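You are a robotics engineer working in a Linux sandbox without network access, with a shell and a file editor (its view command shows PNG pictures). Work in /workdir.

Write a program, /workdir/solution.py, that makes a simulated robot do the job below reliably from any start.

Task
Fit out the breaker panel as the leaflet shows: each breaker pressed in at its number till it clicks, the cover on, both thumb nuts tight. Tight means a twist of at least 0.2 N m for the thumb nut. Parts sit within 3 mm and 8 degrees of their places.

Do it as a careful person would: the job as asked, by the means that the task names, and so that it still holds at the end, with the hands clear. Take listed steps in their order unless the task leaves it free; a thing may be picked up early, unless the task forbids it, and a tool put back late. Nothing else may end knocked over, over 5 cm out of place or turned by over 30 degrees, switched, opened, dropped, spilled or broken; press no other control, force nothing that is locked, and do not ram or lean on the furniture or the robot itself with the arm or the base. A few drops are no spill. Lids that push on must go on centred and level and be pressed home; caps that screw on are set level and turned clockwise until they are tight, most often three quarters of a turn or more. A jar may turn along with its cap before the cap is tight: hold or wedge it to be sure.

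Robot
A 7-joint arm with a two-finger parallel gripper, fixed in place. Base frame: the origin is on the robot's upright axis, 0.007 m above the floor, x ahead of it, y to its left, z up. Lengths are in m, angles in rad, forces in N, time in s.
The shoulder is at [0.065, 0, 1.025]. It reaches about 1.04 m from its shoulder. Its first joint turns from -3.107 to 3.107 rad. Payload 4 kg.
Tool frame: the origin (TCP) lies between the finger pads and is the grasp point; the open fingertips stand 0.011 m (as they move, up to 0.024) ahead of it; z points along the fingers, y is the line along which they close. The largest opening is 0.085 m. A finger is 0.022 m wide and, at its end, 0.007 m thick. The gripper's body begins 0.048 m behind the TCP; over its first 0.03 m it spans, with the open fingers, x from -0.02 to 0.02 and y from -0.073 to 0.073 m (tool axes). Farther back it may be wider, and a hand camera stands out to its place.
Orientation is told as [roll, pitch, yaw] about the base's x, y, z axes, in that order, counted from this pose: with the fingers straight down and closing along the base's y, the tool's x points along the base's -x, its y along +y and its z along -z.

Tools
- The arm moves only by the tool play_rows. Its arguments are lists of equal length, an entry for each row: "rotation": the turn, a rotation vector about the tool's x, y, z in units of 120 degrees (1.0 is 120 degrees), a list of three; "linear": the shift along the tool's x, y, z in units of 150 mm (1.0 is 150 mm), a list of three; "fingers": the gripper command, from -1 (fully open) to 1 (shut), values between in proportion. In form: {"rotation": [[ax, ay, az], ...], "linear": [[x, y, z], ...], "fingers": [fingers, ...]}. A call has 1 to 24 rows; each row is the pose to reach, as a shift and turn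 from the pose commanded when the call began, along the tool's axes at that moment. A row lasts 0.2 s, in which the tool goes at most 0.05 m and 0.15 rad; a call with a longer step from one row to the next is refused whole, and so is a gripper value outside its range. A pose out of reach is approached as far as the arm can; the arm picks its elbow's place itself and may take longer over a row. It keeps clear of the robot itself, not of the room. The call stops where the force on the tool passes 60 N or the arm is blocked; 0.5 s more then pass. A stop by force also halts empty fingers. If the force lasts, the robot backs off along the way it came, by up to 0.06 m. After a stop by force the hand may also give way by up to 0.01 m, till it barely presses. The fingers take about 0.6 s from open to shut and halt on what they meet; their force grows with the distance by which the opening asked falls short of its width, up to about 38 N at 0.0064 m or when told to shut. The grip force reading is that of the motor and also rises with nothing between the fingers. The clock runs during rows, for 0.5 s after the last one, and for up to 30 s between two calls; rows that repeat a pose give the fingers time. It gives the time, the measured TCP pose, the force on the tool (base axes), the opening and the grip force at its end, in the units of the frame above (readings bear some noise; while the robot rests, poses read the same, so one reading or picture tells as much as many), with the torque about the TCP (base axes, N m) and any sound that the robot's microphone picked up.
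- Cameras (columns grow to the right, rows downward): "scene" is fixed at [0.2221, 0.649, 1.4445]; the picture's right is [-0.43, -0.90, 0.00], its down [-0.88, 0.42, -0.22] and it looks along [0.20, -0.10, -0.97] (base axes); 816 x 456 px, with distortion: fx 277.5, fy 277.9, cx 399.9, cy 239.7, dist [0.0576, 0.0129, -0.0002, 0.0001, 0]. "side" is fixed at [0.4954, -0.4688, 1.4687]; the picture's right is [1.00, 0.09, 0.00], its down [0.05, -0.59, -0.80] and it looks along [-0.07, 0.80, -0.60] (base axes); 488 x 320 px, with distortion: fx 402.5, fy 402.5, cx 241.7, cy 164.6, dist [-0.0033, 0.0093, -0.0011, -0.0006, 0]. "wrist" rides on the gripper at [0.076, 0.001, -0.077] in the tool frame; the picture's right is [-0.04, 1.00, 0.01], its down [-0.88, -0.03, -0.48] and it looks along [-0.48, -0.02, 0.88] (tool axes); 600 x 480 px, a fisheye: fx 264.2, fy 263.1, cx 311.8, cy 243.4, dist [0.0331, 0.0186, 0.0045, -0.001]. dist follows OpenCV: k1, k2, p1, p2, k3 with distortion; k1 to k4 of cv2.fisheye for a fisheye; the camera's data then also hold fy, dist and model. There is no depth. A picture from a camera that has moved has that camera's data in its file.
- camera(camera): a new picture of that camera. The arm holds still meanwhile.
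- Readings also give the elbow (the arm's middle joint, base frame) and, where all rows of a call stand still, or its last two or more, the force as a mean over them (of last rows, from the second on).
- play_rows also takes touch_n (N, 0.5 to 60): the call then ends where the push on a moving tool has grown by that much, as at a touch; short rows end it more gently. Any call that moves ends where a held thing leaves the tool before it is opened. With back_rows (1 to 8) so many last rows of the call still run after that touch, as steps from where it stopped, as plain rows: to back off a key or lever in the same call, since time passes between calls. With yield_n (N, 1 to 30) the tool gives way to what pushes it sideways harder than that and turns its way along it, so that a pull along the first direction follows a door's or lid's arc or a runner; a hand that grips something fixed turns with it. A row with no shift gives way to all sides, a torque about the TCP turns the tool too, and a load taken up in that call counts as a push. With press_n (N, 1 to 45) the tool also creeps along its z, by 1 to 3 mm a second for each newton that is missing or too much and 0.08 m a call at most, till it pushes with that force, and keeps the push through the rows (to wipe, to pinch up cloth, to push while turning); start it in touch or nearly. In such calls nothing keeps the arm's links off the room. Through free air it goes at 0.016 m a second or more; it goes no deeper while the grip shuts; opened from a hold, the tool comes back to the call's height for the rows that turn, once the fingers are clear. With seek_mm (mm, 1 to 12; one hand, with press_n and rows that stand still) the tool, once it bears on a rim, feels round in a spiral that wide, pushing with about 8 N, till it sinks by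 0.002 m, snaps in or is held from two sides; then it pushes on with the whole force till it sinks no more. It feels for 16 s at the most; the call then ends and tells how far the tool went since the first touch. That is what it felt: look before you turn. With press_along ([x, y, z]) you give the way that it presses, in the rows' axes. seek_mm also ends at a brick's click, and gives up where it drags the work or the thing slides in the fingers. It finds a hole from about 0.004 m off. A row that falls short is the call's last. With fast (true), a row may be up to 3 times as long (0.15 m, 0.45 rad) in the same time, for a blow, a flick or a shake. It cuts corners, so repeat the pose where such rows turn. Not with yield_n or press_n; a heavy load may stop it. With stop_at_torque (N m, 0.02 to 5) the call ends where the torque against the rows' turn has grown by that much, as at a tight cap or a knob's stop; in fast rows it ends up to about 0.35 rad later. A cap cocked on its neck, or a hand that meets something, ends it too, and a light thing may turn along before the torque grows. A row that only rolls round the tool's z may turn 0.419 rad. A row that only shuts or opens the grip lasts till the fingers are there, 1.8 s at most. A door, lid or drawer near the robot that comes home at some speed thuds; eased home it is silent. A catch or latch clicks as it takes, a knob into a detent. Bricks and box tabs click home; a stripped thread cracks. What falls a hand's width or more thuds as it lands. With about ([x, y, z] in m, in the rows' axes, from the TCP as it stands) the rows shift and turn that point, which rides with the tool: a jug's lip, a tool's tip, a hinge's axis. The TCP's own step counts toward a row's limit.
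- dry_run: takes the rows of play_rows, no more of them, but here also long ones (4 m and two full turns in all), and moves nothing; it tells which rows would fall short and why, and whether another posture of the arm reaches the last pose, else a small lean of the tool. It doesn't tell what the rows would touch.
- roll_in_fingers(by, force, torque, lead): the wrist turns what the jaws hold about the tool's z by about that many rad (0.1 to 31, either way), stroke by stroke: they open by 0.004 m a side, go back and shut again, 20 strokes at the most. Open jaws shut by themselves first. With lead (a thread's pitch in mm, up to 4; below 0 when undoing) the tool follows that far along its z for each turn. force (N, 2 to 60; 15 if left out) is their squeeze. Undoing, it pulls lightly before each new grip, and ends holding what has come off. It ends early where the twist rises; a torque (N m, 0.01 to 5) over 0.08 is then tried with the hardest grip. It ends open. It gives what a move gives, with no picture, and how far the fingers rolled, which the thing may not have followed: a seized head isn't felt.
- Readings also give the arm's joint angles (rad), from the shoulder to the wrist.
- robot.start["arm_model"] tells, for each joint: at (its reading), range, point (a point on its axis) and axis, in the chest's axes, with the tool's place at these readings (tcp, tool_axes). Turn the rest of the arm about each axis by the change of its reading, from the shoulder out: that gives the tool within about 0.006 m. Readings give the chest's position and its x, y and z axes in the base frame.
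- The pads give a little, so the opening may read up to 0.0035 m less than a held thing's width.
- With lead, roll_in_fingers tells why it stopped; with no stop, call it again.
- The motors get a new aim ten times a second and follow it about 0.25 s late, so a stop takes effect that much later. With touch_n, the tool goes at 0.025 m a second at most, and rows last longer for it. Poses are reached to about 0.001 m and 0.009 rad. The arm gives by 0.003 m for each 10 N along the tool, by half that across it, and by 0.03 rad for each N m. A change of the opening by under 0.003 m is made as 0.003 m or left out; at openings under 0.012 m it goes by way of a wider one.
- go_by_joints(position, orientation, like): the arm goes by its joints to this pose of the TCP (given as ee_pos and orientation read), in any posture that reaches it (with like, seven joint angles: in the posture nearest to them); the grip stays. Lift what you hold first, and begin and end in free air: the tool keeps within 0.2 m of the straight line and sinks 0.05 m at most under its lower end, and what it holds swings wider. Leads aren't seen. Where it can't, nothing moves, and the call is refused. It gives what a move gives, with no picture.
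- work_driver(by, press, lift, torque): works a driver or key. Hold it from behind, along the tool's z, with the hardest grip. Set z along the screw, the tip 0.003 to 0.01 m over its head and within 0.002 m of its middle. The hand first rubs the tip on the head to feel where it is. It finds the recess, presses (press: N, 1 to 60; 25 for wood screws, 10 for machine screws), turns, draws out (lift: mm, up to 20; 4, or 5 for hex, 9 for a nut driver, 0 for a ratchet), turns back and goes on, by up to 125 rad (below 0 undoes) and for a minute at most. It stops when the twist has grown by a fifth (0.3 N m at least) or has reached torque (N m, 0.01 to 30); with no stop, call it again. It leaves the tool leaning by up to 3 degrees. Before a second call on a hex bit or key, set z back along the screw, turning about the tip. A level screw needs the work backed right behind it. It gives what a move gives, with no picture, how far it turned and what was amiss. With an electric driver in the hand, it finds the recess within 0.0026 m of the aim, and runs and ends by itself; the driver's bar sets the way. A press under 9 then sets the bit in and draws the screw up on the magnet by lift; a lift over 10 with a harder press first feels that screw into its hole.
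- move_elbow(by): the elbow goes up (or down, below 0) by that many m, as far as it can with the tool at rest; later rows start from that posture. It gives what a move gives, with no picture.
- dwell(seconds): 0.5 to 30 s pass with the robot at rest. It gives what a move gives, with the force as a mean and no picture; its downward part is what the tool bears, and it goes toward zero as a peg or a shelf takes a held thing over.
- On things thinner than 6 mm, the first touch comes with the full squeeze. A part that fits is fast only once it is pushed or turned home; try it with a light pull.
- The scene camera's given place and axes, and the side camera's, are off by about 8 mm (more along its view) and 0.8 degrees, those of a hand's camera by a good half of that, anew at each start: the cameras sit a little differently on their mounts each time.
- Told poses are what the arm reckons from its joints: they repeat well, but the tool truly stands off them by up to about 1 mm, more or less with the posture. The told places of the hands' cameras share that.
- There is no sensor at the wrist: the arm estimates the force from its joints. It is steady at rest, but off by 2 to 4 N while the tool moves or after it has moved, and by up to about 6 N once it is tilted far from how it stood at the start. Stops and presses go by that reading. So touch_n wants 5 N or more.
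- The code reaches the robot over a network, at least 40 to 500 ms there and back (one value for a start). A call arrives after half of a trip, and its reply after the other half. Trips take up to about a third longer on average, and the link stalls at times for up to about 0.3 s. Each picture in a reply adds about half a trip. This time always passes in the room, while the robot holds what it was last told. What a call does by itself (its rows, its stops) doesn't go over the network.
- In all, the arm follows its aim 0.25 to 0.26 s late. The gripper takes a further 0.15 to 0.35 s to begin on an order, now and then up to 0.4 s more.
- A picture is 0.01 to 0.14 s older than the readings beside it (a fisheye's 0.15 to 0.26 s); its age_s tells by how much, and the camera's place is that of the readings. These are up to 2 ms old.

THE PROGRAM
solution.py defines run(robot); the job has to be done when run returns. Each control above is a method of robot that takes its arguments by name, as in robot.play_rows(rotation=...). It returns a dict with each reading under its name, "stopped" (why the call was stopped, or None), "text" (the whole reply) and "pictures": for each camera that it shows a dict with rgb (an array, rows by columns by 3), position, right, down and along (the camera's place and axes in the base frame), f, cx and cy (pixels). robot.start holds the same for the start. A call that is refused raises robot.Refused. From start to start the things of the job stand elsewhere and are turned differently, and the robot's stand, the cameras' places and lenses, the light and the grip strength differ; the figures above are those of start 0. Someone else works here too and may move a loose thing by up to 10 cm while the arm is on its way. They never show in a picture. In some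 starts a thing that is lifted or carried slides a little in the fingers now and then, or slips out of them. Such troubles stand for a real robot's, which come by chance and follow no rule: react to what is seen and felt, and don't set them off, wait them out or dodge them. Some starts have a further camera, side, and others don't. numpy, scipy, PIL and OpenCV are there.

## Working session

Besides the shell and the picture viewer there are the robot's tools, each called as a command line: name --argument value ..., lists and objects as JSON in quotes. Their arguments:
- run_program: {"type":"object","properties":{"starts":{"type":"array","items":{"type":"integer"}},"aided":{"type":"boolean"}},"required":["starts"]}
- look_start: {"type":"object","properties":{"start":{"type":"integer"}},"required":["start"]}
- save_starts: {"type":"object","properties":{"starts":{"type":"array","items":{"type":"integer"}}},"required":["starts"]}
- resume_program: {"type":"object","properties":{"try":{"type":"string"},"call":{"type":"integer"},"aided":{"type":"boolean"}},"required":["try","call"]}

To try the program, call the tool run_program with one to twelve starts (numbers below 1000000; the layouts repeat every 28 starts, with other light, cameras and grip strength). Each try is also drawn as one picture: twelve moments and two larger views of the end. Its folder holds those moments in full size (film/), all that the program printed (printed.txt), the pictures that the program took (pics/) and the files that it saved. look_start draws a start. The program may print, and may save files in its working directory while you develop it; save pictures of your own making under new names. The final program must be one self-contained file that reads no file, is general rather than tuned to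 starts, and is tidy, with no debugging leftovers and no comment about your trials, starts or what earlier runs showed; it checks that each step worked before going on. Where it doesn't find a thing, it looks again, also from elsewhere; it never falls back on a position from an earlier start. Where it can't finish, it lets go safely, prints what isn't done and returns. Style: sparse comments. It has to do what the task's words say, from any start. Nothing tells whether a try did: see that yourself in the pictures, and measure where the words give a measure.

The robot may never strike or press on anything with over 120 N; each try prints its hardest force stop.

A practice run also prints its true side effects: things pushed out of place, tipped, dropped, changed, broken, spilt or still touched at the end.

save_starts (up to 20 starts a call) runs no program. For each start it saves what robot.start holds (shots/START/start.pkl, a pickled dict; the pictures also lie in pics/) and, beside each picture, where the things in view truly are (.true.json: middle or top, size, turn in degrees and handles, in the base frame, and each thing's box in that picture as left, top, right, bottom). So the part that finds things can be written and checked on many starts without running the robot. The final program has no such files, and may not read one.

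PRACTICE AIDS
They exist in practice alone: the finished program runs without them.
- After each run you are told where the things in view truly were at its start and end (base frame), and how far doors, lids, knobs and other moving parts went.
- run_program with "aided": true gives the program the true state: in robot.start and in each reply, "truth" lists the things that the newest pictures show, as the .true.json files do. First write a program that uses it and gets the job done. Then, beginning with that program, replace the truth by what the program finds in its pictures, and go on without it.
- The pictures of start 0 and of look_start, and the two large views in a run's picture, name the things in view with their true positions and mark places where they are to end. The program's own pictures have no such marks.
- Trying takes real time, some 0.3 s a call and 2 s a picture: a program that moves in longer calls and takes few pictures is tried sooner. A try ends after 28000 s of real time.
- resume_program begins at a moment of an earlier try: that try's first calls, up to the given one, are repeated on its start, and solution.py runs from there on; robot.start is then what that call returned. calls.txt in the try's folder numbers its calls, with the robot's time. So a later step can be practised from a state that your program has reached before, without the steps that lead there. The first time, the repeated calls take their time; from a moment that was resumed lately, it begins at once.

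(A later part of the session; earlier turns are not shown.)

```bash
cd /workdir && wc -l p/*.py && cat p/a_head.py p/b_vision.py
```

```text
  243 p/a_head.py
  181 p/b_vision.py
  199 p/c_find.py
  135 p/d_arm.py
  244 p/e_plan.py
  436 p/f_job.py
 1438 total
"""Fit out the breaker panel: five breakers, the cover and two thumb nuts.

Everything is found with the wrist camera, by fitting solid models of the parts to the edges in its pictures.
Poses are 4 x 4 matrices in the base frame. Part shapes are in mm; their common scale is measured.
"""
import collections
import contextlib
import functools
import itertools

import cv2
import numpy as np
from scipy.spatial.transform import Rotation

MM = 1e-3
X, Y, Z = np.eye(3)
DOWN = np.diag([-1., 1., -1.])
SHOULDER = np.array([.06, 0., 1.025])
UPPER_ARM, FOREARM, HAND = .4208, .3143, .3095
WIDEST = .085

# The leaflet's plan, in its order: rating, and the middle of its seat along the panel.
SEATS = [(40, -63.5), (20, -25.4), (15, 0.), (30, 38.1), (20, 76.2)]
SEAT_Z, RIM_Z, STUD_TOP, PLATE_Z, NUT_WIDTH = 10., 56., 68., 2., 26.6
STUDS = [(-116., 20.), (116., 20.)]
HANDLES = (47.9, -60.)

TABLE, BLACK, DARK, WALL, RIM, WHITE, PLATE, RED, BLUE, GREEN, ORANGE, VAGUE = range(12)
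SHADES = np.log([[210, 203, 178], [25, 25, 25], [58, 58, 58], [92, 94, 98], [145, 148, 155], [215, 215, 210],
                 [160, 168, 175], [200, 75, 65], [65, 92, 175], [60, 140, 80], [210, 125, 48],
                 [128, 128, 128]]).astype(np.float32)
CAPS = {40: (ORANGE, 24.5), 30: (GREEN, 24.5), 20: (RED, 12.), 15: (BLUE, 12.)}


class Setback(Exception):
    """A step did not work out, but may be tried again."""


# ---------------------------------------------------------------- geometry

def norm(v):
    return np.linalg.norm(v, axis=-1)


def unit(v):
    return v / (norm(v)[..., None] + 1e-12)


def turn(vector):
    return cv2.Rodrigues(np.array(vector, float))[0]


def turn_of(rotation):
    return Rotation.from_matrix(rotation).as_rotvec()


def pose(place=(0, 0, 0), rotation=np.eye(3)):
    frame = np.eye(4)
    frame[:3, :3], frame[:3, 3] = rotation, place
    return frame


def inverse(frame):
    return pose(-frame[:3, 3] @ frame[:3, :3], frame[:3, :3].T)


def apply(frame, points):
    return points @ frame[:3, :3].T + frame[:3, 3]


def moved(frame, shift, spin=(0, 0, 0)):
    return pose(frame[:3, 3] + shift, turn(spin) @ frame[:3, :3])


def corners(low, high):
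    return np.array(list(itertools.product(*zip(low, high))))


# ---------------------------------------------------------------- shapes

class Prism:
    """A convex, counter-clockwise outline drawn up from z0 to z1."""

    def __init__(self, outline, z0, z1, paint, sharp=True):
        flat = np.array(outline, float) * MM
        low, high = (np.c_[flat, np.full(len(flat), z * MM)] for z in (z0, z1))
        sides = unit(np.cross(np.roll(low, -1, 0) - low, Z))
        self.normals = np.r_[sides, [Z, -Z]].astype(np.float32)
        self.offsets = np.r_[(sides * low).sum(1), z1 * MM, -z0 * MM]
        self.low, self.high, self.paint = low.min(0), high.max(0), paint
        self.edges = list(zip(high, np.roll(high, -1, 0))) if sharp else []
        if sharp and z1 - z0 > 2.9:
            self.edges += list(zip(low, np.roll(low, -1, 0))) + list(zip(low, high))
        self.shifted = lambda x, y, z: Prism(np.add(outline, (x, y)), z0 + z, z1 + z, paint, sharp)

    def skin(self):
        """Points on the faces of the bounding box, and the radius that closes the gaps between them."""
        size = self.high - self.low
        gap, radius = (.008, 0) if np.median(size) < .051 and size.max() < .075 else (.02, .006)
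        grid = np.array(list(itertools.product(*map(np.linspace, self.low, self.high, (size / gap + 2).astype(int)))))
        return grid[(np.isclose(grid, self.low) | np.isclose(grid, self.high)).any(1)], radius


def box(x0, x1, y0, y1, z0, z1, paint=VAGUE, sharp=True):
    (x0, x1), (y0, y1) = sorted((x0, x1)), sorted((y0, y1))
    return Prism([(x0, y0), (x1, y0), (x1, y1), (x0, y1)], z0, z1, paint, sharp)


def disc(x, y, radius, z0, z1, paint, sides=10):
    angles = np.arange(sides) * 2 * np.pi / sides
    radius /= np.cos(np.pi / sides)
    return Prism(np.c_[x + radius * np.cos(angles), y + radius * np.sin(angles)], z0, z1, paint)


class Shape:
    """Painted prisms, points along their edges, and the boxes that the hand has to keep off."""

    def __init__(self, parts, bulk=None, spacing=.003):
        self.parts, self.bulk = parts, bulk or parts
        self.low, self.high = np.min([p.low for p in parts], 0), np.max([p.high for p in parts], 0)
        self.corners = np.array([corners(part.low, part.high) for part in self.bulk])
        samples = [(a + (b - a) * (k + .5) / n, unit(b - a)) for part in parts for a, b in part.edges
                   for n in [max(1, int(norm(b - a) / spacing))] for k in range(n)]
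        self.points, self.tangents = np.reshape(samples, (-1, 2, 3)).transpose(1, 0, 2)

    def joined(self, other, offset):
        return Shape(self.parts + [part.shifted(*offset) for part in other.parts],
                     self.bulk + [part.shifted(*offset) for part in other.bulk], .004)


def panel_bed():
    return [box(-94.8, 94.8, -46, 70.2, 7.2, 9.9, DARK), box(-89, 89, 52.2, 67.8, 9.9, 10, WHITE),
            box(-79.8, 79.8, -69.9, -59.9, 17.9, 18, WHITE), box(-79.8, 79.8, -69.9, -59.9, 3, 17.9, WALL, False)]


def panel_shape():
    x, y = 134.6, 84.7
    walls = [(-x, x, -y, 4 - y), (-x, x, y - 4, y), (-x, 4 - x, -y, y), (x - 4, x, -y, y)]
    bulk = [box(*wall, 0, RIM_Z, WALL, False) for wall in walls] + panel_bed()
    bulk += [disc(*stud, 7, 3, RIM_Z - .1, VAGUE) for stud in STUDS]
    bulk += [disc(*stud, 2.5, RIM_Z, STUD_TOP, VAGUE) for stud in STUDS]
    bulk += [box(side * x, side * (x + 24), -11, 11, 0, 5, VAGUE, False) for side in (-1, 1)]
    trim = [box(*wall, RIM_Z, RIM_Z + .1, RIM) for wall in walls] + [box(-x, x, -y, y, 0, 3, WALL)]
    return Shape(bulk + trim + [disc(*stud, 7, RIM_Z - .1, RIM_Z, RIM) for stud in STUDS], bulk, .005)


def cover_shape():
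    x, y, wide, deep = 136.8, 86.9, 89, 21.8
    strips = [(-x, x, -y, -deep), (-x, x, deep, y), (-x, -wide, -deep, deep), (wide, x, -deep, deep)]
    bulk = [box(*strip, 0, PLATE_Z, PLATE) for strip in strips]
    bulk += [box(-24.3, 24.3, at - 5.5, at + 5.5, PLATE_Z, 19.9, DARK) for at in HANDLES]
    marks = [box(-88.6, 88.6, -41.8, -26.7, PLATE_Z, PLATE_Z + .1, WHITE)]
    return Shape(bulk + marks + [disc(*stud, 3.3, PLATE_Z, PLATE_Z + .1, TABLE) for stud in STUDS], bulk, .004)


def breaker_shape(paint, half):
    bulk = [box(-half, half, -36.9, 36.9, 0, 43.8, DARK), box(-half, half, -20.9, 20.9, 43.8, 61.5, paint),
            box(6 - half, half - 6, 5.3, 12.7, 61.5, 69.3, DARK)]
    screws = [disc(x, -29, 3.4, 43.8, 44.8, WHITE, 8) for x in ((-12.7, 12.7) if half > 20 else (0,))]
    return Shape(bulk + screws, bulk, .0024)


def nut_shape():
    body = [disc(0, 0, 8.5, 0, 4, DARK, 12), disc(0, 0, 13.2, 4, 15.8, DARK, 20)]
    return Shape(body + [disc(0, 0, 3, z, z + .1, BLACK) for z in (-.1, 15.8)], body)


SHAPES = {amps: breaker_shape(*cap) for amps, cap in CAPS.items()}
SHAPES.update(panel=panel_shape(), cover=cover_shape(), nut=nut_shape(),
              bed=Shape(panel_bed() + [box(-112, 112, -76, 76, 7, 7.1, WALL), box(-125, 125, -89, 89, 6.9, 7)]))


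def tip_ahead(opening):
    """How far the fingertips stand ahead of the TCP."""
    return np.sqrt(.0571 ** 2 - (.0376 - (WIDEST - opening) / 2) ** 2) - .032


@functools.lru_cache(None)
def hand_shape(opening_mm):
    y, tip = opening_mm / 2, tip_ahead(opening_mm * MM) / MM
    parts = [box(-38, 38, -44, 44, -140, -78), box(-32, 32, -44, 44, -78, -60)]
    for s in (-1, 1):
        parts += [box(-11, 11, s * y, s * (y + 8), tip - 16, tip), box(-11, 11, s * y, s * (y + 14), tip - 37, tip - 16),
                  box(-20, 20, s * (y - 4), s * (y + 22), tip - 45, tip - 37),
                  box(-20, 20, s * (y - 14), s * (y + 31), tip - 62, tip - 45),
                  box(-20, 20, s * (y - 28), s * (y / 2 + 52), -95, tip - 62)]
    return Shape(parts, parts + [box(38, 106, -36, 36, -118, -71), box(-60, 75, -47, 47, -175, -118),
                                 box(-60, -38, -35, 35, -118, -85), box(-47, 47, -47, 47, -360, -175)])


class Thing:
    def __init__(self, kind, frame, scale=1., shape=None):
        self.kind, self.frame, self.scale, self.shape = kind, frame, scale, shape or SHAPES[kind]

    def at(self, frame):
        return Thing(self.kind, frame, self.scale, self.shape)

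    def world(self, points):
        return apply(self.frame, np.asarray(points) * self.scale)

    @property
    def centre(self):
        return self.world((self.shape.low + self.shape.high) / 2)

    @property
    def outline(self):
        return self.world(corners(self.shape.low, self.shape.high))

    @property
    def bottom(self):
        return self.world(self.shape.corners)[..., 2].min()

    @property
    def radius(self):
        return norm(self.shape.high - self.shape.low) * self.scale / 2

    def laid(self, spot, rotation):
        """The same thing turned so, resting with its middle over the spot."""
        turned = self.at(pose(rotation=rotation))
        return self.at(pose(spot - np.r_[turned.centre[:2], turned.outline[:, 2].min()], rotation))


def cast(things, origin, rays):
    """Distance and paint of the first surface along each ray."""
    depth, paint = np.full(len(rays), 9., np.float32), np.full(len(rays), TABLE)
    for thing in things:
        towards = thing.centre - origin
        near = np.flatnonzero(towards @ towards - (rays @ towards) ** 2 < thing.radius ** 2)
        if not len(near):
            continue
        start = apply(inverse(thing.frame), origin) / thing.scale
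        local = (rays[near] @ thing.frame[:3, :3] / thing.scale).T.astype(np.float32)
        for part in thing.shape.parts:
            rate = part.normals @ local
            rate[rate == 0] = 1e-9
            reach = (part.offsets - part.normals @ start).astype(np.float32)[:, None] / rate
            enter, leave = np.where(rate < 0, reach, 0).max(0), np.where(rate > 0, reach, 9).min(0)
            hit = (enter < leave) & (enter < depth[near])
            depth[near[hit]], paint[near[hit]] = enter[hit], part.paint
    return depth, paint


# ---------------------------------------------------------------- vision

def camera_frame(picture):
    u, _, v = np.linalg.svd(np.array([picture['right'], picture['down'], picture['along']], float).T)
    return pose(picture['position'], u @ v)


class Mount:
    """The wrist camera's pose on the tool: as told, and as measured."""

    def __init__(self, told):
        self.told, self.frame = told, told


class View:
    def __init__(self, picture, mount, opening):
        self.mount, self.tool = mount, camera_frame(picture) @ inverse(mount.told)
        self.rgb = np.asarray(picture['rgb'], np.float32)
        self.focal = np.array([picture['f'], picture.get('fy', picture['f'])])
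        self.middle = np.array([picture['cx'], picture['cy']])
        self.bend = np.r_[1., picture['dist'][:4]][::-1]
        self.hand = Thing('hand', self.tool, shape=hand_shape(round(opening / MM)))
        lit = np.pad(self.rgb.max(2) > 12, 1).astype(np.uint8)
        self.clear = cv2.fillConvexPoly(np.zeros_like(lit), cv2.convexHull(cv2.findNonZero(
            cv2.erode(lit, np.ones((5, 5))))), 1)[1:-1, 1:-1].copy()
        for part in self.hand.shape.parts:
            pixels = self.project(self.hand.world(corners(part.low, part.high)))
            cv2.fillConvexPoly(self.clear, cv2.convexHull(pixels.round().astype(np.int32)), 0)
        self.clear = cv2.erode(self.clear, np.ones((9, 9)))

    @property
    def eye(self):
        return self.tool @ self.mount.frame

    def project(self, points):
        local = apply(inverse(self.eye), points)
        off = norm(local[..., :2]) + 1e-12
        angle = np.arctan2(off, local[..., 2]).clip(0, 1.6)
        return local[..., :2] * (angle * np.polyval(self.bend, angle ** 2) / off)[..., None] * self.focal + self.middle

    def rays(self, pixels):
        flat = (pixels - self.middle) / self.focal
        angles = np.linspace(0, 1.6, 400)
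        angle = np.interp(norm(flat), angles * np.polyval(self.bend, angles ** 2), angles)[..., None]
        return np.concatenate([unit(flat) * np.sin(angle), np.cos(angle)], -1) @ self.eye[:3, :3].T

    def on_level(self, pixels, height):
        rays, origin = self.rays(pixels), self.eye[:3, 3]
        return origin + rays * ((height - origin[2]) / np.minimum(rays[..., 2], -.01))[..., None]

    def shows(self, points):
        return sample(self.clear, self.project(np.atleast_2d(points))[None], cv2.INTER_NEAREST)[0] > 0

    def steepness(self, point):
        return unit(self.eye[:3, 3] - point)[2]


def sample(image, pixels, method=cv2.INTER_LINEAR):
    return cv2.remap(image, pixels.astype(np.float32), None, method)


def trace(view, thing, others, reach):
    """Find the thing's edges within reach pixels of where they should be.

    Gives the model points that should show, their edge normals and their offsets in the picture (nan: not found).
    """
    points, origin = thing.world(thing.shape.points), view.eye[:3, 3]
    keep = view.shows(points)
    keep[keep] = cast([thing, *others], origin, unit(points[keep] - origin))[0] > norm(points[keep] - origin) - 4e-4
    points, pixels = points[keep], view.project(points[keep])
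    along = unit(view.project(points + 1e-4 * thing.shape.tangents[keep] @ thing.frame[:3, :3].T) - pixels)
    across = along[:, ::-1] * [-1, 1]
    before, after = cast([thing, *others], origin,
                         view.rays(np.r_[pixels - 1.5 * across, pixels + 1.5 * across]))[1].reshape(2, -1)
    keep = (before != after) & (before != VAGUE) & (after != VAGUE)
    points, pixels, along, across = points[keep], pixels[keep], along[keep], across[keep]
    if not len(points):
        return points, across, np.zeros(0)
    change = unit(np.exp(SHADES[after[keep]]) - np.exp(SHADES[before[keep]]))
    steps = np.arange(-reach - 1.5, reach + 1.6, .5)
    line = pixels[:, None] + steps[:, None] * across[:, None]
    colour = np.mean([sample(view.rgb, line + k * along[:, None], cv2.INTER_CUBIC) for k in (-1.5, -.5, .5, 1.5)], 0)
    profile = (colour * change[:, None]).sum(2)
    slope = profile[:, 4:] - profile[:, :-4]
    left, top, right, steps = slope[:, :-2], slope[:, 1:-1], slope[:, 2:], steps[3:-3]
    merit = np.where((top >= left) & (top >= right) & (top > 9), top, 0) * np.exp(-.7 * (steps / reach) ** 2)
    best = np.arange(len(points)), merit.argmax(1)
    fine = .25 * (left - right)[best] / np.minimum((left + right - 2 * top)[best], -1e-6)
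    return points, across, np.where(merit[best] > 0, steps[best[1]] + fine, np.nan)


def support(views, thing, others=()):
    """The share of the thing's edges that the pictures bear out."""
    hits = [np.zeros(4)]
    for view in views:
        points, _, offsets = trace(view, thing, others, 3)
        hits.append(np.nan_to_num(np.exp(-.5 * (offsets / (.5 + .16 / norm(points - view.eye[:3, 3]))) ** 2)))
    return np.concatenate(hits).mean()


RESTING, TUMBLED = (.01, .01, .0005, 0, 0, .2), (.02, .02, .02, .3, .3, .3)


def fit(views, thing, others=(), slack=RESTING, reaches=(7, 4, 3), calibrate=False):
    """Move the thing onto its edges in the pictures; slack is the doubt in its shift and turn.

    With calibrate, its scale and the camera's mount are measured too. Each view may be slightly off by itself.
    """
    thing, mount = thing.at(thing.frame), views[0].mount
    shake = ([.0004] * 3 + [.001] * 3) * len(views)
    spread = np.r_[slack, np.array([.05] + [.005] * 3 + [.01] * 3) * calibrate, np.array(shake) * (len(views) > 1)]
    done = np.zeros(len(spread))
    for reach in reaches:
        rows, errors = [], []
        for k, view in enumerate(views):
            points, across, offsets = trace(view, thing, others, reach)
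            found = ~np.isnan(offsets)
            points, across, eye = points[found], across[found], view.eye
            pull = np.stack([((view.project(points + 1e-5 * axis) - view.project(points)) * across).sum(1) / 1e-5
                             for axis in (X, Y, Z)], 1)
            lever, swing = points - thing.frame[:3, 3], np.cross(pull, points - eye[:3, 3])
            row = np.zeros((len(points), len(spread)))
            row[:, :13] = np.c_[pull, np.cross(lever, pull), (lever * pull).sum(1),
                                -pull @ eye[:3, :3], swing @ eye[:3, :3]]
            row[:, 13 + 6 * k:19 + 6 * k] = np.c_[-pull, swing]
            rows.append(row * spread)
            errors.append(offsets[found])
        rows, errors, step = np.concatenate(rows), np.concatenate(errors), np.zeros(len(spread))
        for width in reach * np.array([1, .5, .3, .2, .15, .15]):
            weighted = rows.T / (1 + ((errors - rows @ step) / width) ** 2)
            step = np.linalg.solve(weighted @ rows + np.eye(len(step)), weighted @ errors - done)
        done[:13] += step[:13]
        step = step * spread
        thing.frame, thing.scale = moved(thing.frame, step[:3], step[3:6]), thing.scale * (1 + step[6])
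        mount.frame = mount.frame @ pose(step[7:10], turn(step[10:13]))
    return thing


def edge_field(shades, valid):
    """Colour gradients, levelled so that faint and strong edges count nearly alike."""
    smooth = cv2.GaussianBlur(shades, (0, 0), 1.)
    slopes = [cv2.Sobel(smooth, cv2.CV_32F, *order, scale=1 / 8) for order in ((1, 0), (0, 1))]
    size = np.sqrt((slopes[0] ** 2 + slopes[1] ** 2).sum(2) + .1 ** 2)
    gain = (cv2.erode(valid.astype(np.uint8), np.ones((5, 5))) / size)[..., None]
    return [slope * gain for slope in slopes]


def search(view, models, span, step, others=()):
    """Slide each model up to span over the table; gives (score, thing) for its best place."""
    origin, centre = view.eye[:3, 3], np.mean([model.centre for model in models], 0)
    shadow = np.concatenate([model.outline for model in models]) - origin
    shadow = origin + shadow * (centre[2] - origin[2]) / np.minimum(shadow[:, 2:], -.02)
    half, margin = int(np.abs(shadow - centre).max() / step) + 4, int(span / step)

    def grid(n):
        return centre + step * np.dstack([*np.meshgrid(*[np.arange(-n, n + 1)] * 2), np.zeros((2 * n + 1,) * 2)])

    ground = grid(half + margin)
    pixels = view.project(ground)
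    in_front = cast(others, origin, unit(ground - origin).reshape(-1, 3))[0].reshape(ground.shape[:2])
    valid = sample(view.clear, pixels) * (in_front > norm(ground - origin))
    blur = max(.4, .4 * step * view.focal[0] / norm(centre - origin))
    seen = edge_field(np.log(sample(cv2.GaussianBlur(view.rgb, (0, 0), blur), pixels) + 5), valid)
    rays, found = unit(grid(half) - origin), []
    for model in models:
        paint = cast([model], origin, rays.reshape(-1, 3))[1].reshape(rays.shape[:2])
        drawn = edge_field(SHADES[paint], paint != VAGUE)
        score = sum(cv2.matchTemplate(a, b, cv2.TM_CCORR) for a, b in zip(seen, drawn))
        _, best, _, (column, row) = cv2.minMaxLoc(score / (sum((d ** 2).sum() for d in drawn) + 5))
        found.append((best, model.at(moved(model.frame, step * np.array([column - margin, row - margin, 0])))))
    return found


def ranked(found):
    return sorted(found, key=lambda entry: -entry[0])


def spun(thing, spot, count, faces=(np.eye(3),)):
    return [thing.laid(spot, turn(Z * k * 2 * np.pi / count) @ face) for face in faces for k in range(count)]
```

```bash
cd /workdir && cat p/c_find.py p/d_arm.py
```

```text
# ---------------------------------------------------------------- finding things

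SURE = .68
UPRIGHT, OVERTURNED = np.eye(3), turn(X * np.pi)
SIDES = (turn(Y * np.pi / 2), turn(-Y * np.pi / 2))
ENDS = (turn(X * np.pi / 2), turn(-X * np.pi / 2))


def best_views(views, point, radius, count):
    """The pictures that show the surroundings of a point best."""
    ring = point + radius * np.array([X, Y, -X, -Y, 0 * Z])
    rated = [(view.shows(ring).mean() ** 2 * view.steepness(point) / norm(view.eye[:3, 3] - point), view)
             for view in views if view.shows(point)[0] and view.steepness(point) > .45]
    return [view for _, view in sorted(rated, key=lambda entry: -entry[0])[:count]]


def best_fit(views, guesses, others=(), **options):
    fitted = [fit(views, guess, others, **options) for guess in guesses]
    return max(((support(views, thing, others), thing) for thing in fitted), key=lambda entry: entry[0])


def find_panel(view):
    guesses = []
    for height in np.arange(.69, .8, .025):
        models = spun(Thing('bed', pose()), view.on_level(view.middle - [0, 90], height), 60)
        guesses += ranked(search(view, models, .25, .005))[:2]
    guesses = [Thing('panel', moved(guess.frame, 0, spin)) for _, guess in guesses for spin in (0 * Z, np.pi * Z)]
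    score, panel = best_fit([view], guesses, slack=(.02, .02, .02, 0, 0, .2), reaches=(8, 5, 3, 3))
    return panel if score > .48 and view.shows(panel.world(panel.shape.points)).mean() > .6 else None


def chroma(rgb):
    logs = np.log(rgb + 8)
    return logs[..., 0] - logs[..., 1], logs[..., 2] - logs[..., 1]


def colour_spots(view, table, others):
    """Cap-sized patches of colour that the other things don't explain, each with the ratings that it may stand for."""
    rgb = cv2.GaussianBlur(view.rgb, (0, 0), 1.)
    red, blue = chroma(rgb)
    light = rgb.sum(2) * view.clear
    red -= np.median(red[light >= np.percentile(light, 85)])
    masks = {(20, 40): red > .26, (30,): (red < -.27) & (blue < -.1), (15,): (blue > .18) & (blue - red > .42)}
    for ratings, mask in masks.items():
        mask = mask * view.clear
        mask[mask > 0] = cast(others, view.eye[:3, 3], view.rays(np.argwhere(mask)[:, ::-1]))[1] < RED
        mask = cv2.morphologyEx(cv2.morphologyEx(mask, cv2.MORPH_OPEN, np.ones((3, 3))), cv2.MORPH_CLOSE, np.ones((7, 7)))
        _, _, stats, middles = cv2.connectedComponentsWithStats(mask)
        for area, middle in zip(stats[1:, cv2.CC_STAT_AREA], middles[1:]):
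            spot = view.on_level(middle, table + .035)
            if 1.2e-4 < area * (norm(spot - view.eye[:3, 3]) / view.focal[0]) ** 2 < 6e-3:
                yield ratings, spot


def in_work_area(spot, panel):
    x, y, _ = apply(inverse(panel.frame), spot)
    return abs(x) < .66 and -.28 < y < .42 and norm(spot[:2] - SHOULDER[:2]) < 1.02


def hidden(view, spot, others):
    towards = spot - view.eye[:3, 3]
    return cast(others, view.eye[:3, 3], unit(towards)[None])[0][0] < norm(towards)


def distinct(found, least):
    """Of (score, thing) pairs, the good ones that don't take a better one's place."""
    kept = []
    for score, thing in ranked(found):
        if score > least and all(norm(thing.centre - other.centre) > .7 * min(thing.radius, other.radius)
                                 for _, other in kept):
            kept.append((score, thing))
    return kept


def find_breakers(views, panel, others, wanted):
    table, found = panel.frame[2, 3], []
    spots = [(view.steepness(spot), view, wanted.intersection(ratings), spot) for view in views
             for ratings, spot in colour_spots(view, table, others) if in_work_area(spot, panel)]
    for steepness, view, ratings, spot in ranked(spots):
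        sure = [thing for _, thing in distinct(found, SURE)]
        if steepness < .6 or hidden(view, spot, [*others, *sure]) or \
                any(norm((thing.centre - spot)[:2]) < .04 for thing in sure):
            continue
        guesses = []
        for amps, face in itertools.product(ratings, (UPRIGHT, *SIDES)):
            models = spun(Thing(amps, pose(), panel.scale), np.r_[spot[:2], table], 30, [face])
            guesses += ranked(search(view, models, .05, .0025))[:2]
        guesses = [guess for score, guess in ranked(guesses)[:6] if score > .45]
        if guesses:
            found.append(best_fit(best_views(views, spot, .05, 3) or [view], guesses, [*others, *sure]))
    return distinct(found, .45)


def find_cover(views, panel, others):
    found, model = [], Thing('cover', pose(), panel.scale)
    for view in views:
        models = spun(model, view.on_level(view.middle - [0, 90], panel.frame[2, 3]), 72)
        for _, guess in ranked(search(view, models, .22, .004, others))[:2]:
            chosen = best_views(views, guess.centre, .12, 3)
            if chosen and in_work_area(guess.centre, panel) and not hidden(chosen[0], guess.frame[:3, 3], others):
                turned = guess.at(moved(guess.frame, guess.frame[:3, 1] * sum(HANDLES) * MM, np.pi * Z))
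                found.append(best_fit(chosen, [guess, turned], others, reaches=(9, 6, 4, 3)))
    return distinct(found, .45)[:1]


def darkness(view, nut):
    """How much darker the nut is than what lies around it."""
    rim = cv2.convexHull(view.project(nut.world(nut.shape.points)).astype(np.float32))[:, 0]
    middle = (rim.min(0) + rim.max(0)) / 2
    inside, outside = sample(view.rgb, middle + np.multiply.outer([.65, 1.4], rim - middle)).mean(2) + 5
    return np.log(np.percentile(outside, 45) / np.percentile(inside, 85))


def find_nuts(views, panel, others, fallen=False):
    """Nuts that stand on the table; fallen ones may also lie on their side, and on the cover."""
    found, model = [], Thing('nut', pose(), panel.scale)
    for view, level in itertools.product(views, (0, RIM_Z + PLATE_Z)[:1 + fallen]):
        floor = panel.world(Z * level * MM)[2]
        size = .009 * view.focal[0] / (view.eye[2, 3] - floor)
        grey = np.log(view.rgb.mean(2) + 8)
        dip = cv2.GaussianBlur(grey, (0, 0), 2 * size) - cv2.GaussianBlur(grey, (0, 0), .6 * size)
        peaks = (dip == cv2.dilate(dip, np.ones((15, 15)))) & (dip > .15) & (view.clear > 0)
        for spot in view.on_level(np.argwhere(peaks)[:, ::-1], floor + .01):
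            chosen = [other for other in best_views(views, spot, .02, 4) if not hidden(other, spot, others)]
            if not chosen or not in_work_area(spot, panel) or hidden(view, spot, others) or \
                    level and norm(spot - panel.centre) > panel.radius:
                continue
            spot = np.r_[spot[:2], floor]
            guesses = [model.laid(spot, UPRIGHT)] + spun(model, spot, 10, SIDES[:fallen])
            score, nut = best_fit(chosen, guesses, others, slack=(.01, .01, .005 if level else .0005, 0, 0, .3))
            if np.median([darkness(other, nut) for other in chosen]) > .3:
                found.append((score, nut))
    return distinct(found, .55)


def tumbled(thing, anchor, point, ups, count):
    """The thing with each of these directions up, turned all ways round, its anchor at the point."""
    faces = [Rotation.align_vectors([Z], [up])[0].as_matrix() for up in ups]
    return [model.at(moved(model.frame, point - model.world(anchor))) for model in spun(thing, point, count, faces)]


def find_fallen_breaker(views, panel, others, amps, spot):
    """A breaker near the spot that may lie any way up and on other things; it is found by its cap."""
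    grid = spot + np.array(list(itertools.product(*[np.arange(-.18, .18, .006)] * 2, np.arange(0, .15, .006))))
    votes = np.zeros((len(views), len(grid)))
    for vote, view in zip(votes, views):
        for ratings, point in colour_spots(view, spot[2], others):
            off = norm(np.cross(grid - point, unit(point - view.eye[:3, 3])))
            vote[:] = np.maximum(vote, (amps in ratings) * np.exp(-(off / .02) ** 2))
    best = votes.sum(0).argmax()
    if votes[:, best].sum() < 1.3:
        return []
    ups = [up for up in itertools.product(range(-2, 3), repeat=3) if np.abs(up).max() == 2]
    models = tumbled(Thing(amps, pose(), panel.scale), Z * .055, grid[best], ups, 20)
    scores = [search(views[k], models, .012, .003, others) for k in np.argsort(-votes[:, best])[:3]]
    guesses = ranked((sum(score for score, _ in entries), entries[0][1]) for entries in zip(*scores))
    return distinct([best_fit(views, [guess for _, guess in guesses[:20]], others, slack=TUMBLED,
                              reaches=(14, 10, 7, 4, 3))], .45)


def find_fallen_cover(views, panel, others, spot):
    """The cover near the spot, where it may lie on other things or lean on them."""
    ups = [Z] + [turn(Z * k * np.pi / 4) @ (Z + tilt * X) for k in range(8) for tilt in (.3, .65)]
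    guesses = []
    for height in (.015, .045, .075):
        models = tumbled(Thing('cover', pose(), panel.scale), 0 * Z, spot + Z * height, ups, 40)
        guesses += ranked(search(views[0], models, .13, .006, others))[:5]
    guesses = [guess.at(guess.frame @ pose(Y * k * sum(HANDLES) * MM, turn(Z * k * np.pi)))
               for _, guess in guesses for k in (0, 1)]
    return distinct([best_fit(views, guesses, others, slack=TUMBLED, reaches=(20, 14, 10, 7, 4, 3))], .45)


def find_leaflet(first, second, panel):
    """Triangulate the print in two pictures and wrap a stepped wedge around it."""
    greys = [view.rgb.mean(2).astype(np.uint8) for view in (first, second)]
    here = cv2.goodFeaturesToTrack(greys[0], 600, .01, 5, mask=first.clear)[:, 0]
    there = second.project(first.on_level(here, panel.frame[2, 3] + .07)).astype(np.float32)
    there, tracked, _ = cv2.calcOpticalFlowPyrLK(*greys, here, there, winSize=(15, 15), maxLevel=2,
                                                 flags=cv2.OPTFLOW_USE_INITIAL_FLOW)
    a, b, base = first.rays(here), second.rays(there), (second.eye - first.eye)[:3, 3]
    normal = np.cross(a, b)
    points = first.eye[:3, 3] + a * ((np.cross(base, b) * normal).sum(1) / (norm(normal) ** 2 + 1e-12))[:, None]
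    points = apply(inverse(panel.frame), points[(tracked[:, 0] > 0) & (np.abs(unit(normal) @ base) < .002)])
    points = points[(points[:, 1] > .1) & (points[:, 2] > .01) & (norm(points) < .7)]
    lean = np.tan(.6)
    spins = np.arange(-.8, .8, .01)
    backs = np.c_[-np.sin(spins), np.cos(spins), np.full(len(spins), -lean)] @ points.T
    votes = np.abs(backs[:, None] - np.arange(.1, .5, .003)[:, None]) < .008
    k, j = np.unravel_index(votes.sum(2).argmax(), votes.shape[:2])
    if votes[k, j].sum() < 25:
        return None
    frame = pose(rotation=turn(Z * spins[k])) @ pose(Y * np.median(backs[k, votes[k, j]]))
    across = apply(inverse(frame), points[votes[k, j]])[:, 0] / MM
    across = across[np.abs(across - np.median(across)) < 290]
    spare = max(15, 420 - np.ptp(across))
    steps = [box(across.min() - spare, across.max() + spare, z * lean, 215, 0, z + 25) for z in range(0, 280, 25)]
    return Thing('leaflet', panel.frame @ frame, shape=Shape(steps))


# ---------------------------------------------------------------- the arm

def from_polar(bearing, radius, height, roll, outward=0., sideways=0.):
    """A tool pose about the shoulder; with no roll, the camera is on the far side of the hand."""
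    heading = turn(Z * bearing)
    return pose(np.r_[SHOULDER[:2] + radius * heading[:2, 0], height],
                heading @ turn([sideways, -outward, 0]) @ turn(Z * (np.pi + roll)) @ DOWN)


def to_polar(frame):
    x, y, _ = frame[:3, 3] - SHOULDER
    axes = turn(-Z * np.arctan2(y, x)) @ frame[:3, :3]
    lean = unit(np.array([axes[1, 2], -axes[0, 2], 0])) * np.arccos(np.clip(-axes[2, 2], -1, 1))
    level = turn(-lean) @ axes[:, 0]
    return np.array([np.arctan2(y, x), np.hypot(x, y), frame[2, 3], np.arctan2(level[1], level[0]), -lean[1], lean[0]])


def wrist_of(frame):
    return frame[..., :3, 3] - HAND * frame[..., :3, 2] - SHOULDER


def strain(frame):
    """Near 0 for an easy pose, 1 and more for one that the arm should not be sent to; takes stacks of poses too."""
    wrist = wrist_of(frame)
    stretch = norm(wrist)
    elbow = np.arccos(np.clip((stretch ** 2 - UPPER_ARM ** 2 - FOREARM ** 2) / (2 * UPPER_ARM * FOREARM), -1, 1))
    pitch = np.arccos(wrist[..., 2] / stretch) + np.arctan2(np.sin(elbow), FOREARM / UPPER_ARM + np.cos(elbow))
    outward, upward = np.einsum('...i,...ij->...j', unit(wrist[..., :2]), frame[..., :2, :3]), frame[..., 2, :3]
    forearm = outward * np.sin(pitch)[..., None] + upward * np.cos(pitch)[..., None]
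    bend, roll = np.arccos(np.clip(forearm[..., 2], -1, 1)), np.arctan2(forearm[..., 1], forearm[..., 0])
    inward = outward[..., 2] * np.cos(pitch) - upward[..., 2] * np.sin(pitch)
    twist = np.arccos(np.clip(inward / (np.sin(bend) + 1e-9), -1, 1))
    return np.max([9 * ((stretch < .27) | (stretch > .731)), (stretch - .69) / .041, (.36 - stretch) / .09,
                   (bend - 1.75) / .24, (.6 - bend) / .4, (abs(roll) - 1.9) / .85, (twist - 1.7) / .7], 0)


def between(start, goal, step=.045):
    shift, spin = goal[:3, 3] - start[:3, 3], turn_of(goal[:3, :3] @ start[:3, :3].T)
    count = int(max(norm(shift) / step, norm(spin) / .14)) + 1
    return [moved(start, shift * k / count, spin * k / count) for k in range(1, count + 1)]


def sweep(keys):
    """Poses along a path that runs straight from key to key in polar terms."""
    path = []
    for a, b in zip(keys, keys[1:]):
        d = b - a
        count = int(max(norm(d[:3] * [max(a[1], b[1]), 1, 1]) / .035, (abs(d[0] + d[3]) + norm(d[4:])) / .125) + .99)
        path += [from_polar(*(a + d * k / count)) for k in range(1, count + 1)]
    return path or [from_polar(*keys[-1])]


class Arm:
    def __init__(self, robot):
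        self.robot = robot
        self.note(robot.start)
        self.aim, self.jaws = self.frame, WIDEST
        picture = robot.start.get('pictures', {}).get('wrist') or robot.camera(camera='wrist')['pictures']['wrist']
        self.mount = Mount(inverse(self.frame) @ camera_frame(picture))

    def note(self, reply):
        self.frame = pose(reply['ee_pos'], Rotation.from_euler('xyz', reply['orientation']).as_matrix() @ DOWN)
        self.force, self.twist, self.opening = np.array(reply['contact_force']), reply['ft_torque'][2], reply['opening']
        self.heard, self.wrist_angle = str(reply.get('heard') or ''), reply['joint angles'][6]
        self.stopped = reply.get('stopped') or ('out of reach' if 'out of reach' in reply.get('text', '') else '')

    def orders(self, rows):
        return dict(rotation=[(turn_of(row[:3, :3]) / np.radians(120)).tolist() for row in rows],
                    linear=[(row[:3, 3] / .15).tolist() for row in rows],
                    fingers=[float(np.clip(1 - 2 * self.jaws / WIDEST, -1, 1))] * len(rows))

    def allows(self, path):
        rows, stride = [inverse(self.aim) @ frame for frame in path], len(path) // 24 + 1
        try:
            return not any('fall short' in self.robot.dry_run(**self.orders(rows[k::stride]))['text']
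                           for k in range(stride))
        except self.robot.Refused:
            return False

    def send(self, rows, **options):
        self.note(self.robot.play_rows(**self.orders(rows), **options))
        self.aim = self.frame if self.stopped else self.aim @ rows[-1]
        if 'left the tool' in self.stopped:
            raise Setback('the part slipped out of the fingers')
        return not self.stopped

    def play(self, frames, **options):
        """Go through the poses; tells whether the tool got to the last one."""
        frames = [row for a, b in zip([self.aim] + frames, frames) for row in between(a, b)]
        return all(self.send([inverse(self.aim) @ frame for frame in frames[first:first + 24]], **options)
                   for first in range(0, len(frames), 24))

    def roll(self, jaws, angle, step=.41, **options):
        """Set the jaws, then turn about the tool's axis."""
        self.jaws = jaws
        return self.send([pose(rotation=turn(Z * a)) for a in np.linspace(0, angle, int(abs(angle) / step) + 2)],
                         **options)

    def glide(self, goal, step=.03, **options):
        return self.play(between(self.aim, goal, step), **options)

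    def follow(self, path):
        """A move through free air."""
        self.aim = self.frame
        if not self.play(path + path[-1:]):
            raise Setback(f'the arm stopped on its way: {self.stopped}')

    def settle(self, goal):
        """Go to a pose in free air and take out what the arm falls short of it."""
        for _ in range(3):
            self.follow(between(self.frame, goal, .02))
            miss = inverse(goal) @ self.frame
            if norm(miss[:3, 3]) < .0004 and norm(turn_of(miss[:3, :3])) < .003:
                break

    def swing(self, goal):
        """Go towards a pose high over the table, as far as the arm can."""
        here, self.aim = to_polar(self.frame), self.frame
        here[3] += 2 * np.pi * round((self.wrist_angle - here[3]) / (2 * np.pi))
        if not self.play(sweep([here, to_polar(goal)]) + [goal]) and self.stopped != 'out of reach':
            raise Setback(f'the arm stopped on its way: {self.stopped}')

    def set_jaws(self, opening):
        self.jaws = opening
        self.play([self.aim] * 2)

    def look(self):
        return View(self.robot.camera(camera='wrist')['pictures']['wrist'], self.mount, self.opening)

    def vantage(self, target, distance, roll, outward=0., sideways=0.):
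        """The tool pose that puts the target in the free part of the picture."""
        axes = from_polar(*to_polar(pose(target))[:3], roll, outward, sideways)[:3, :3]
        return pose(target - axes @ (self.mount.frame[:3, 3] + distance * np.array([-.15, 0, 1])), axes)
```

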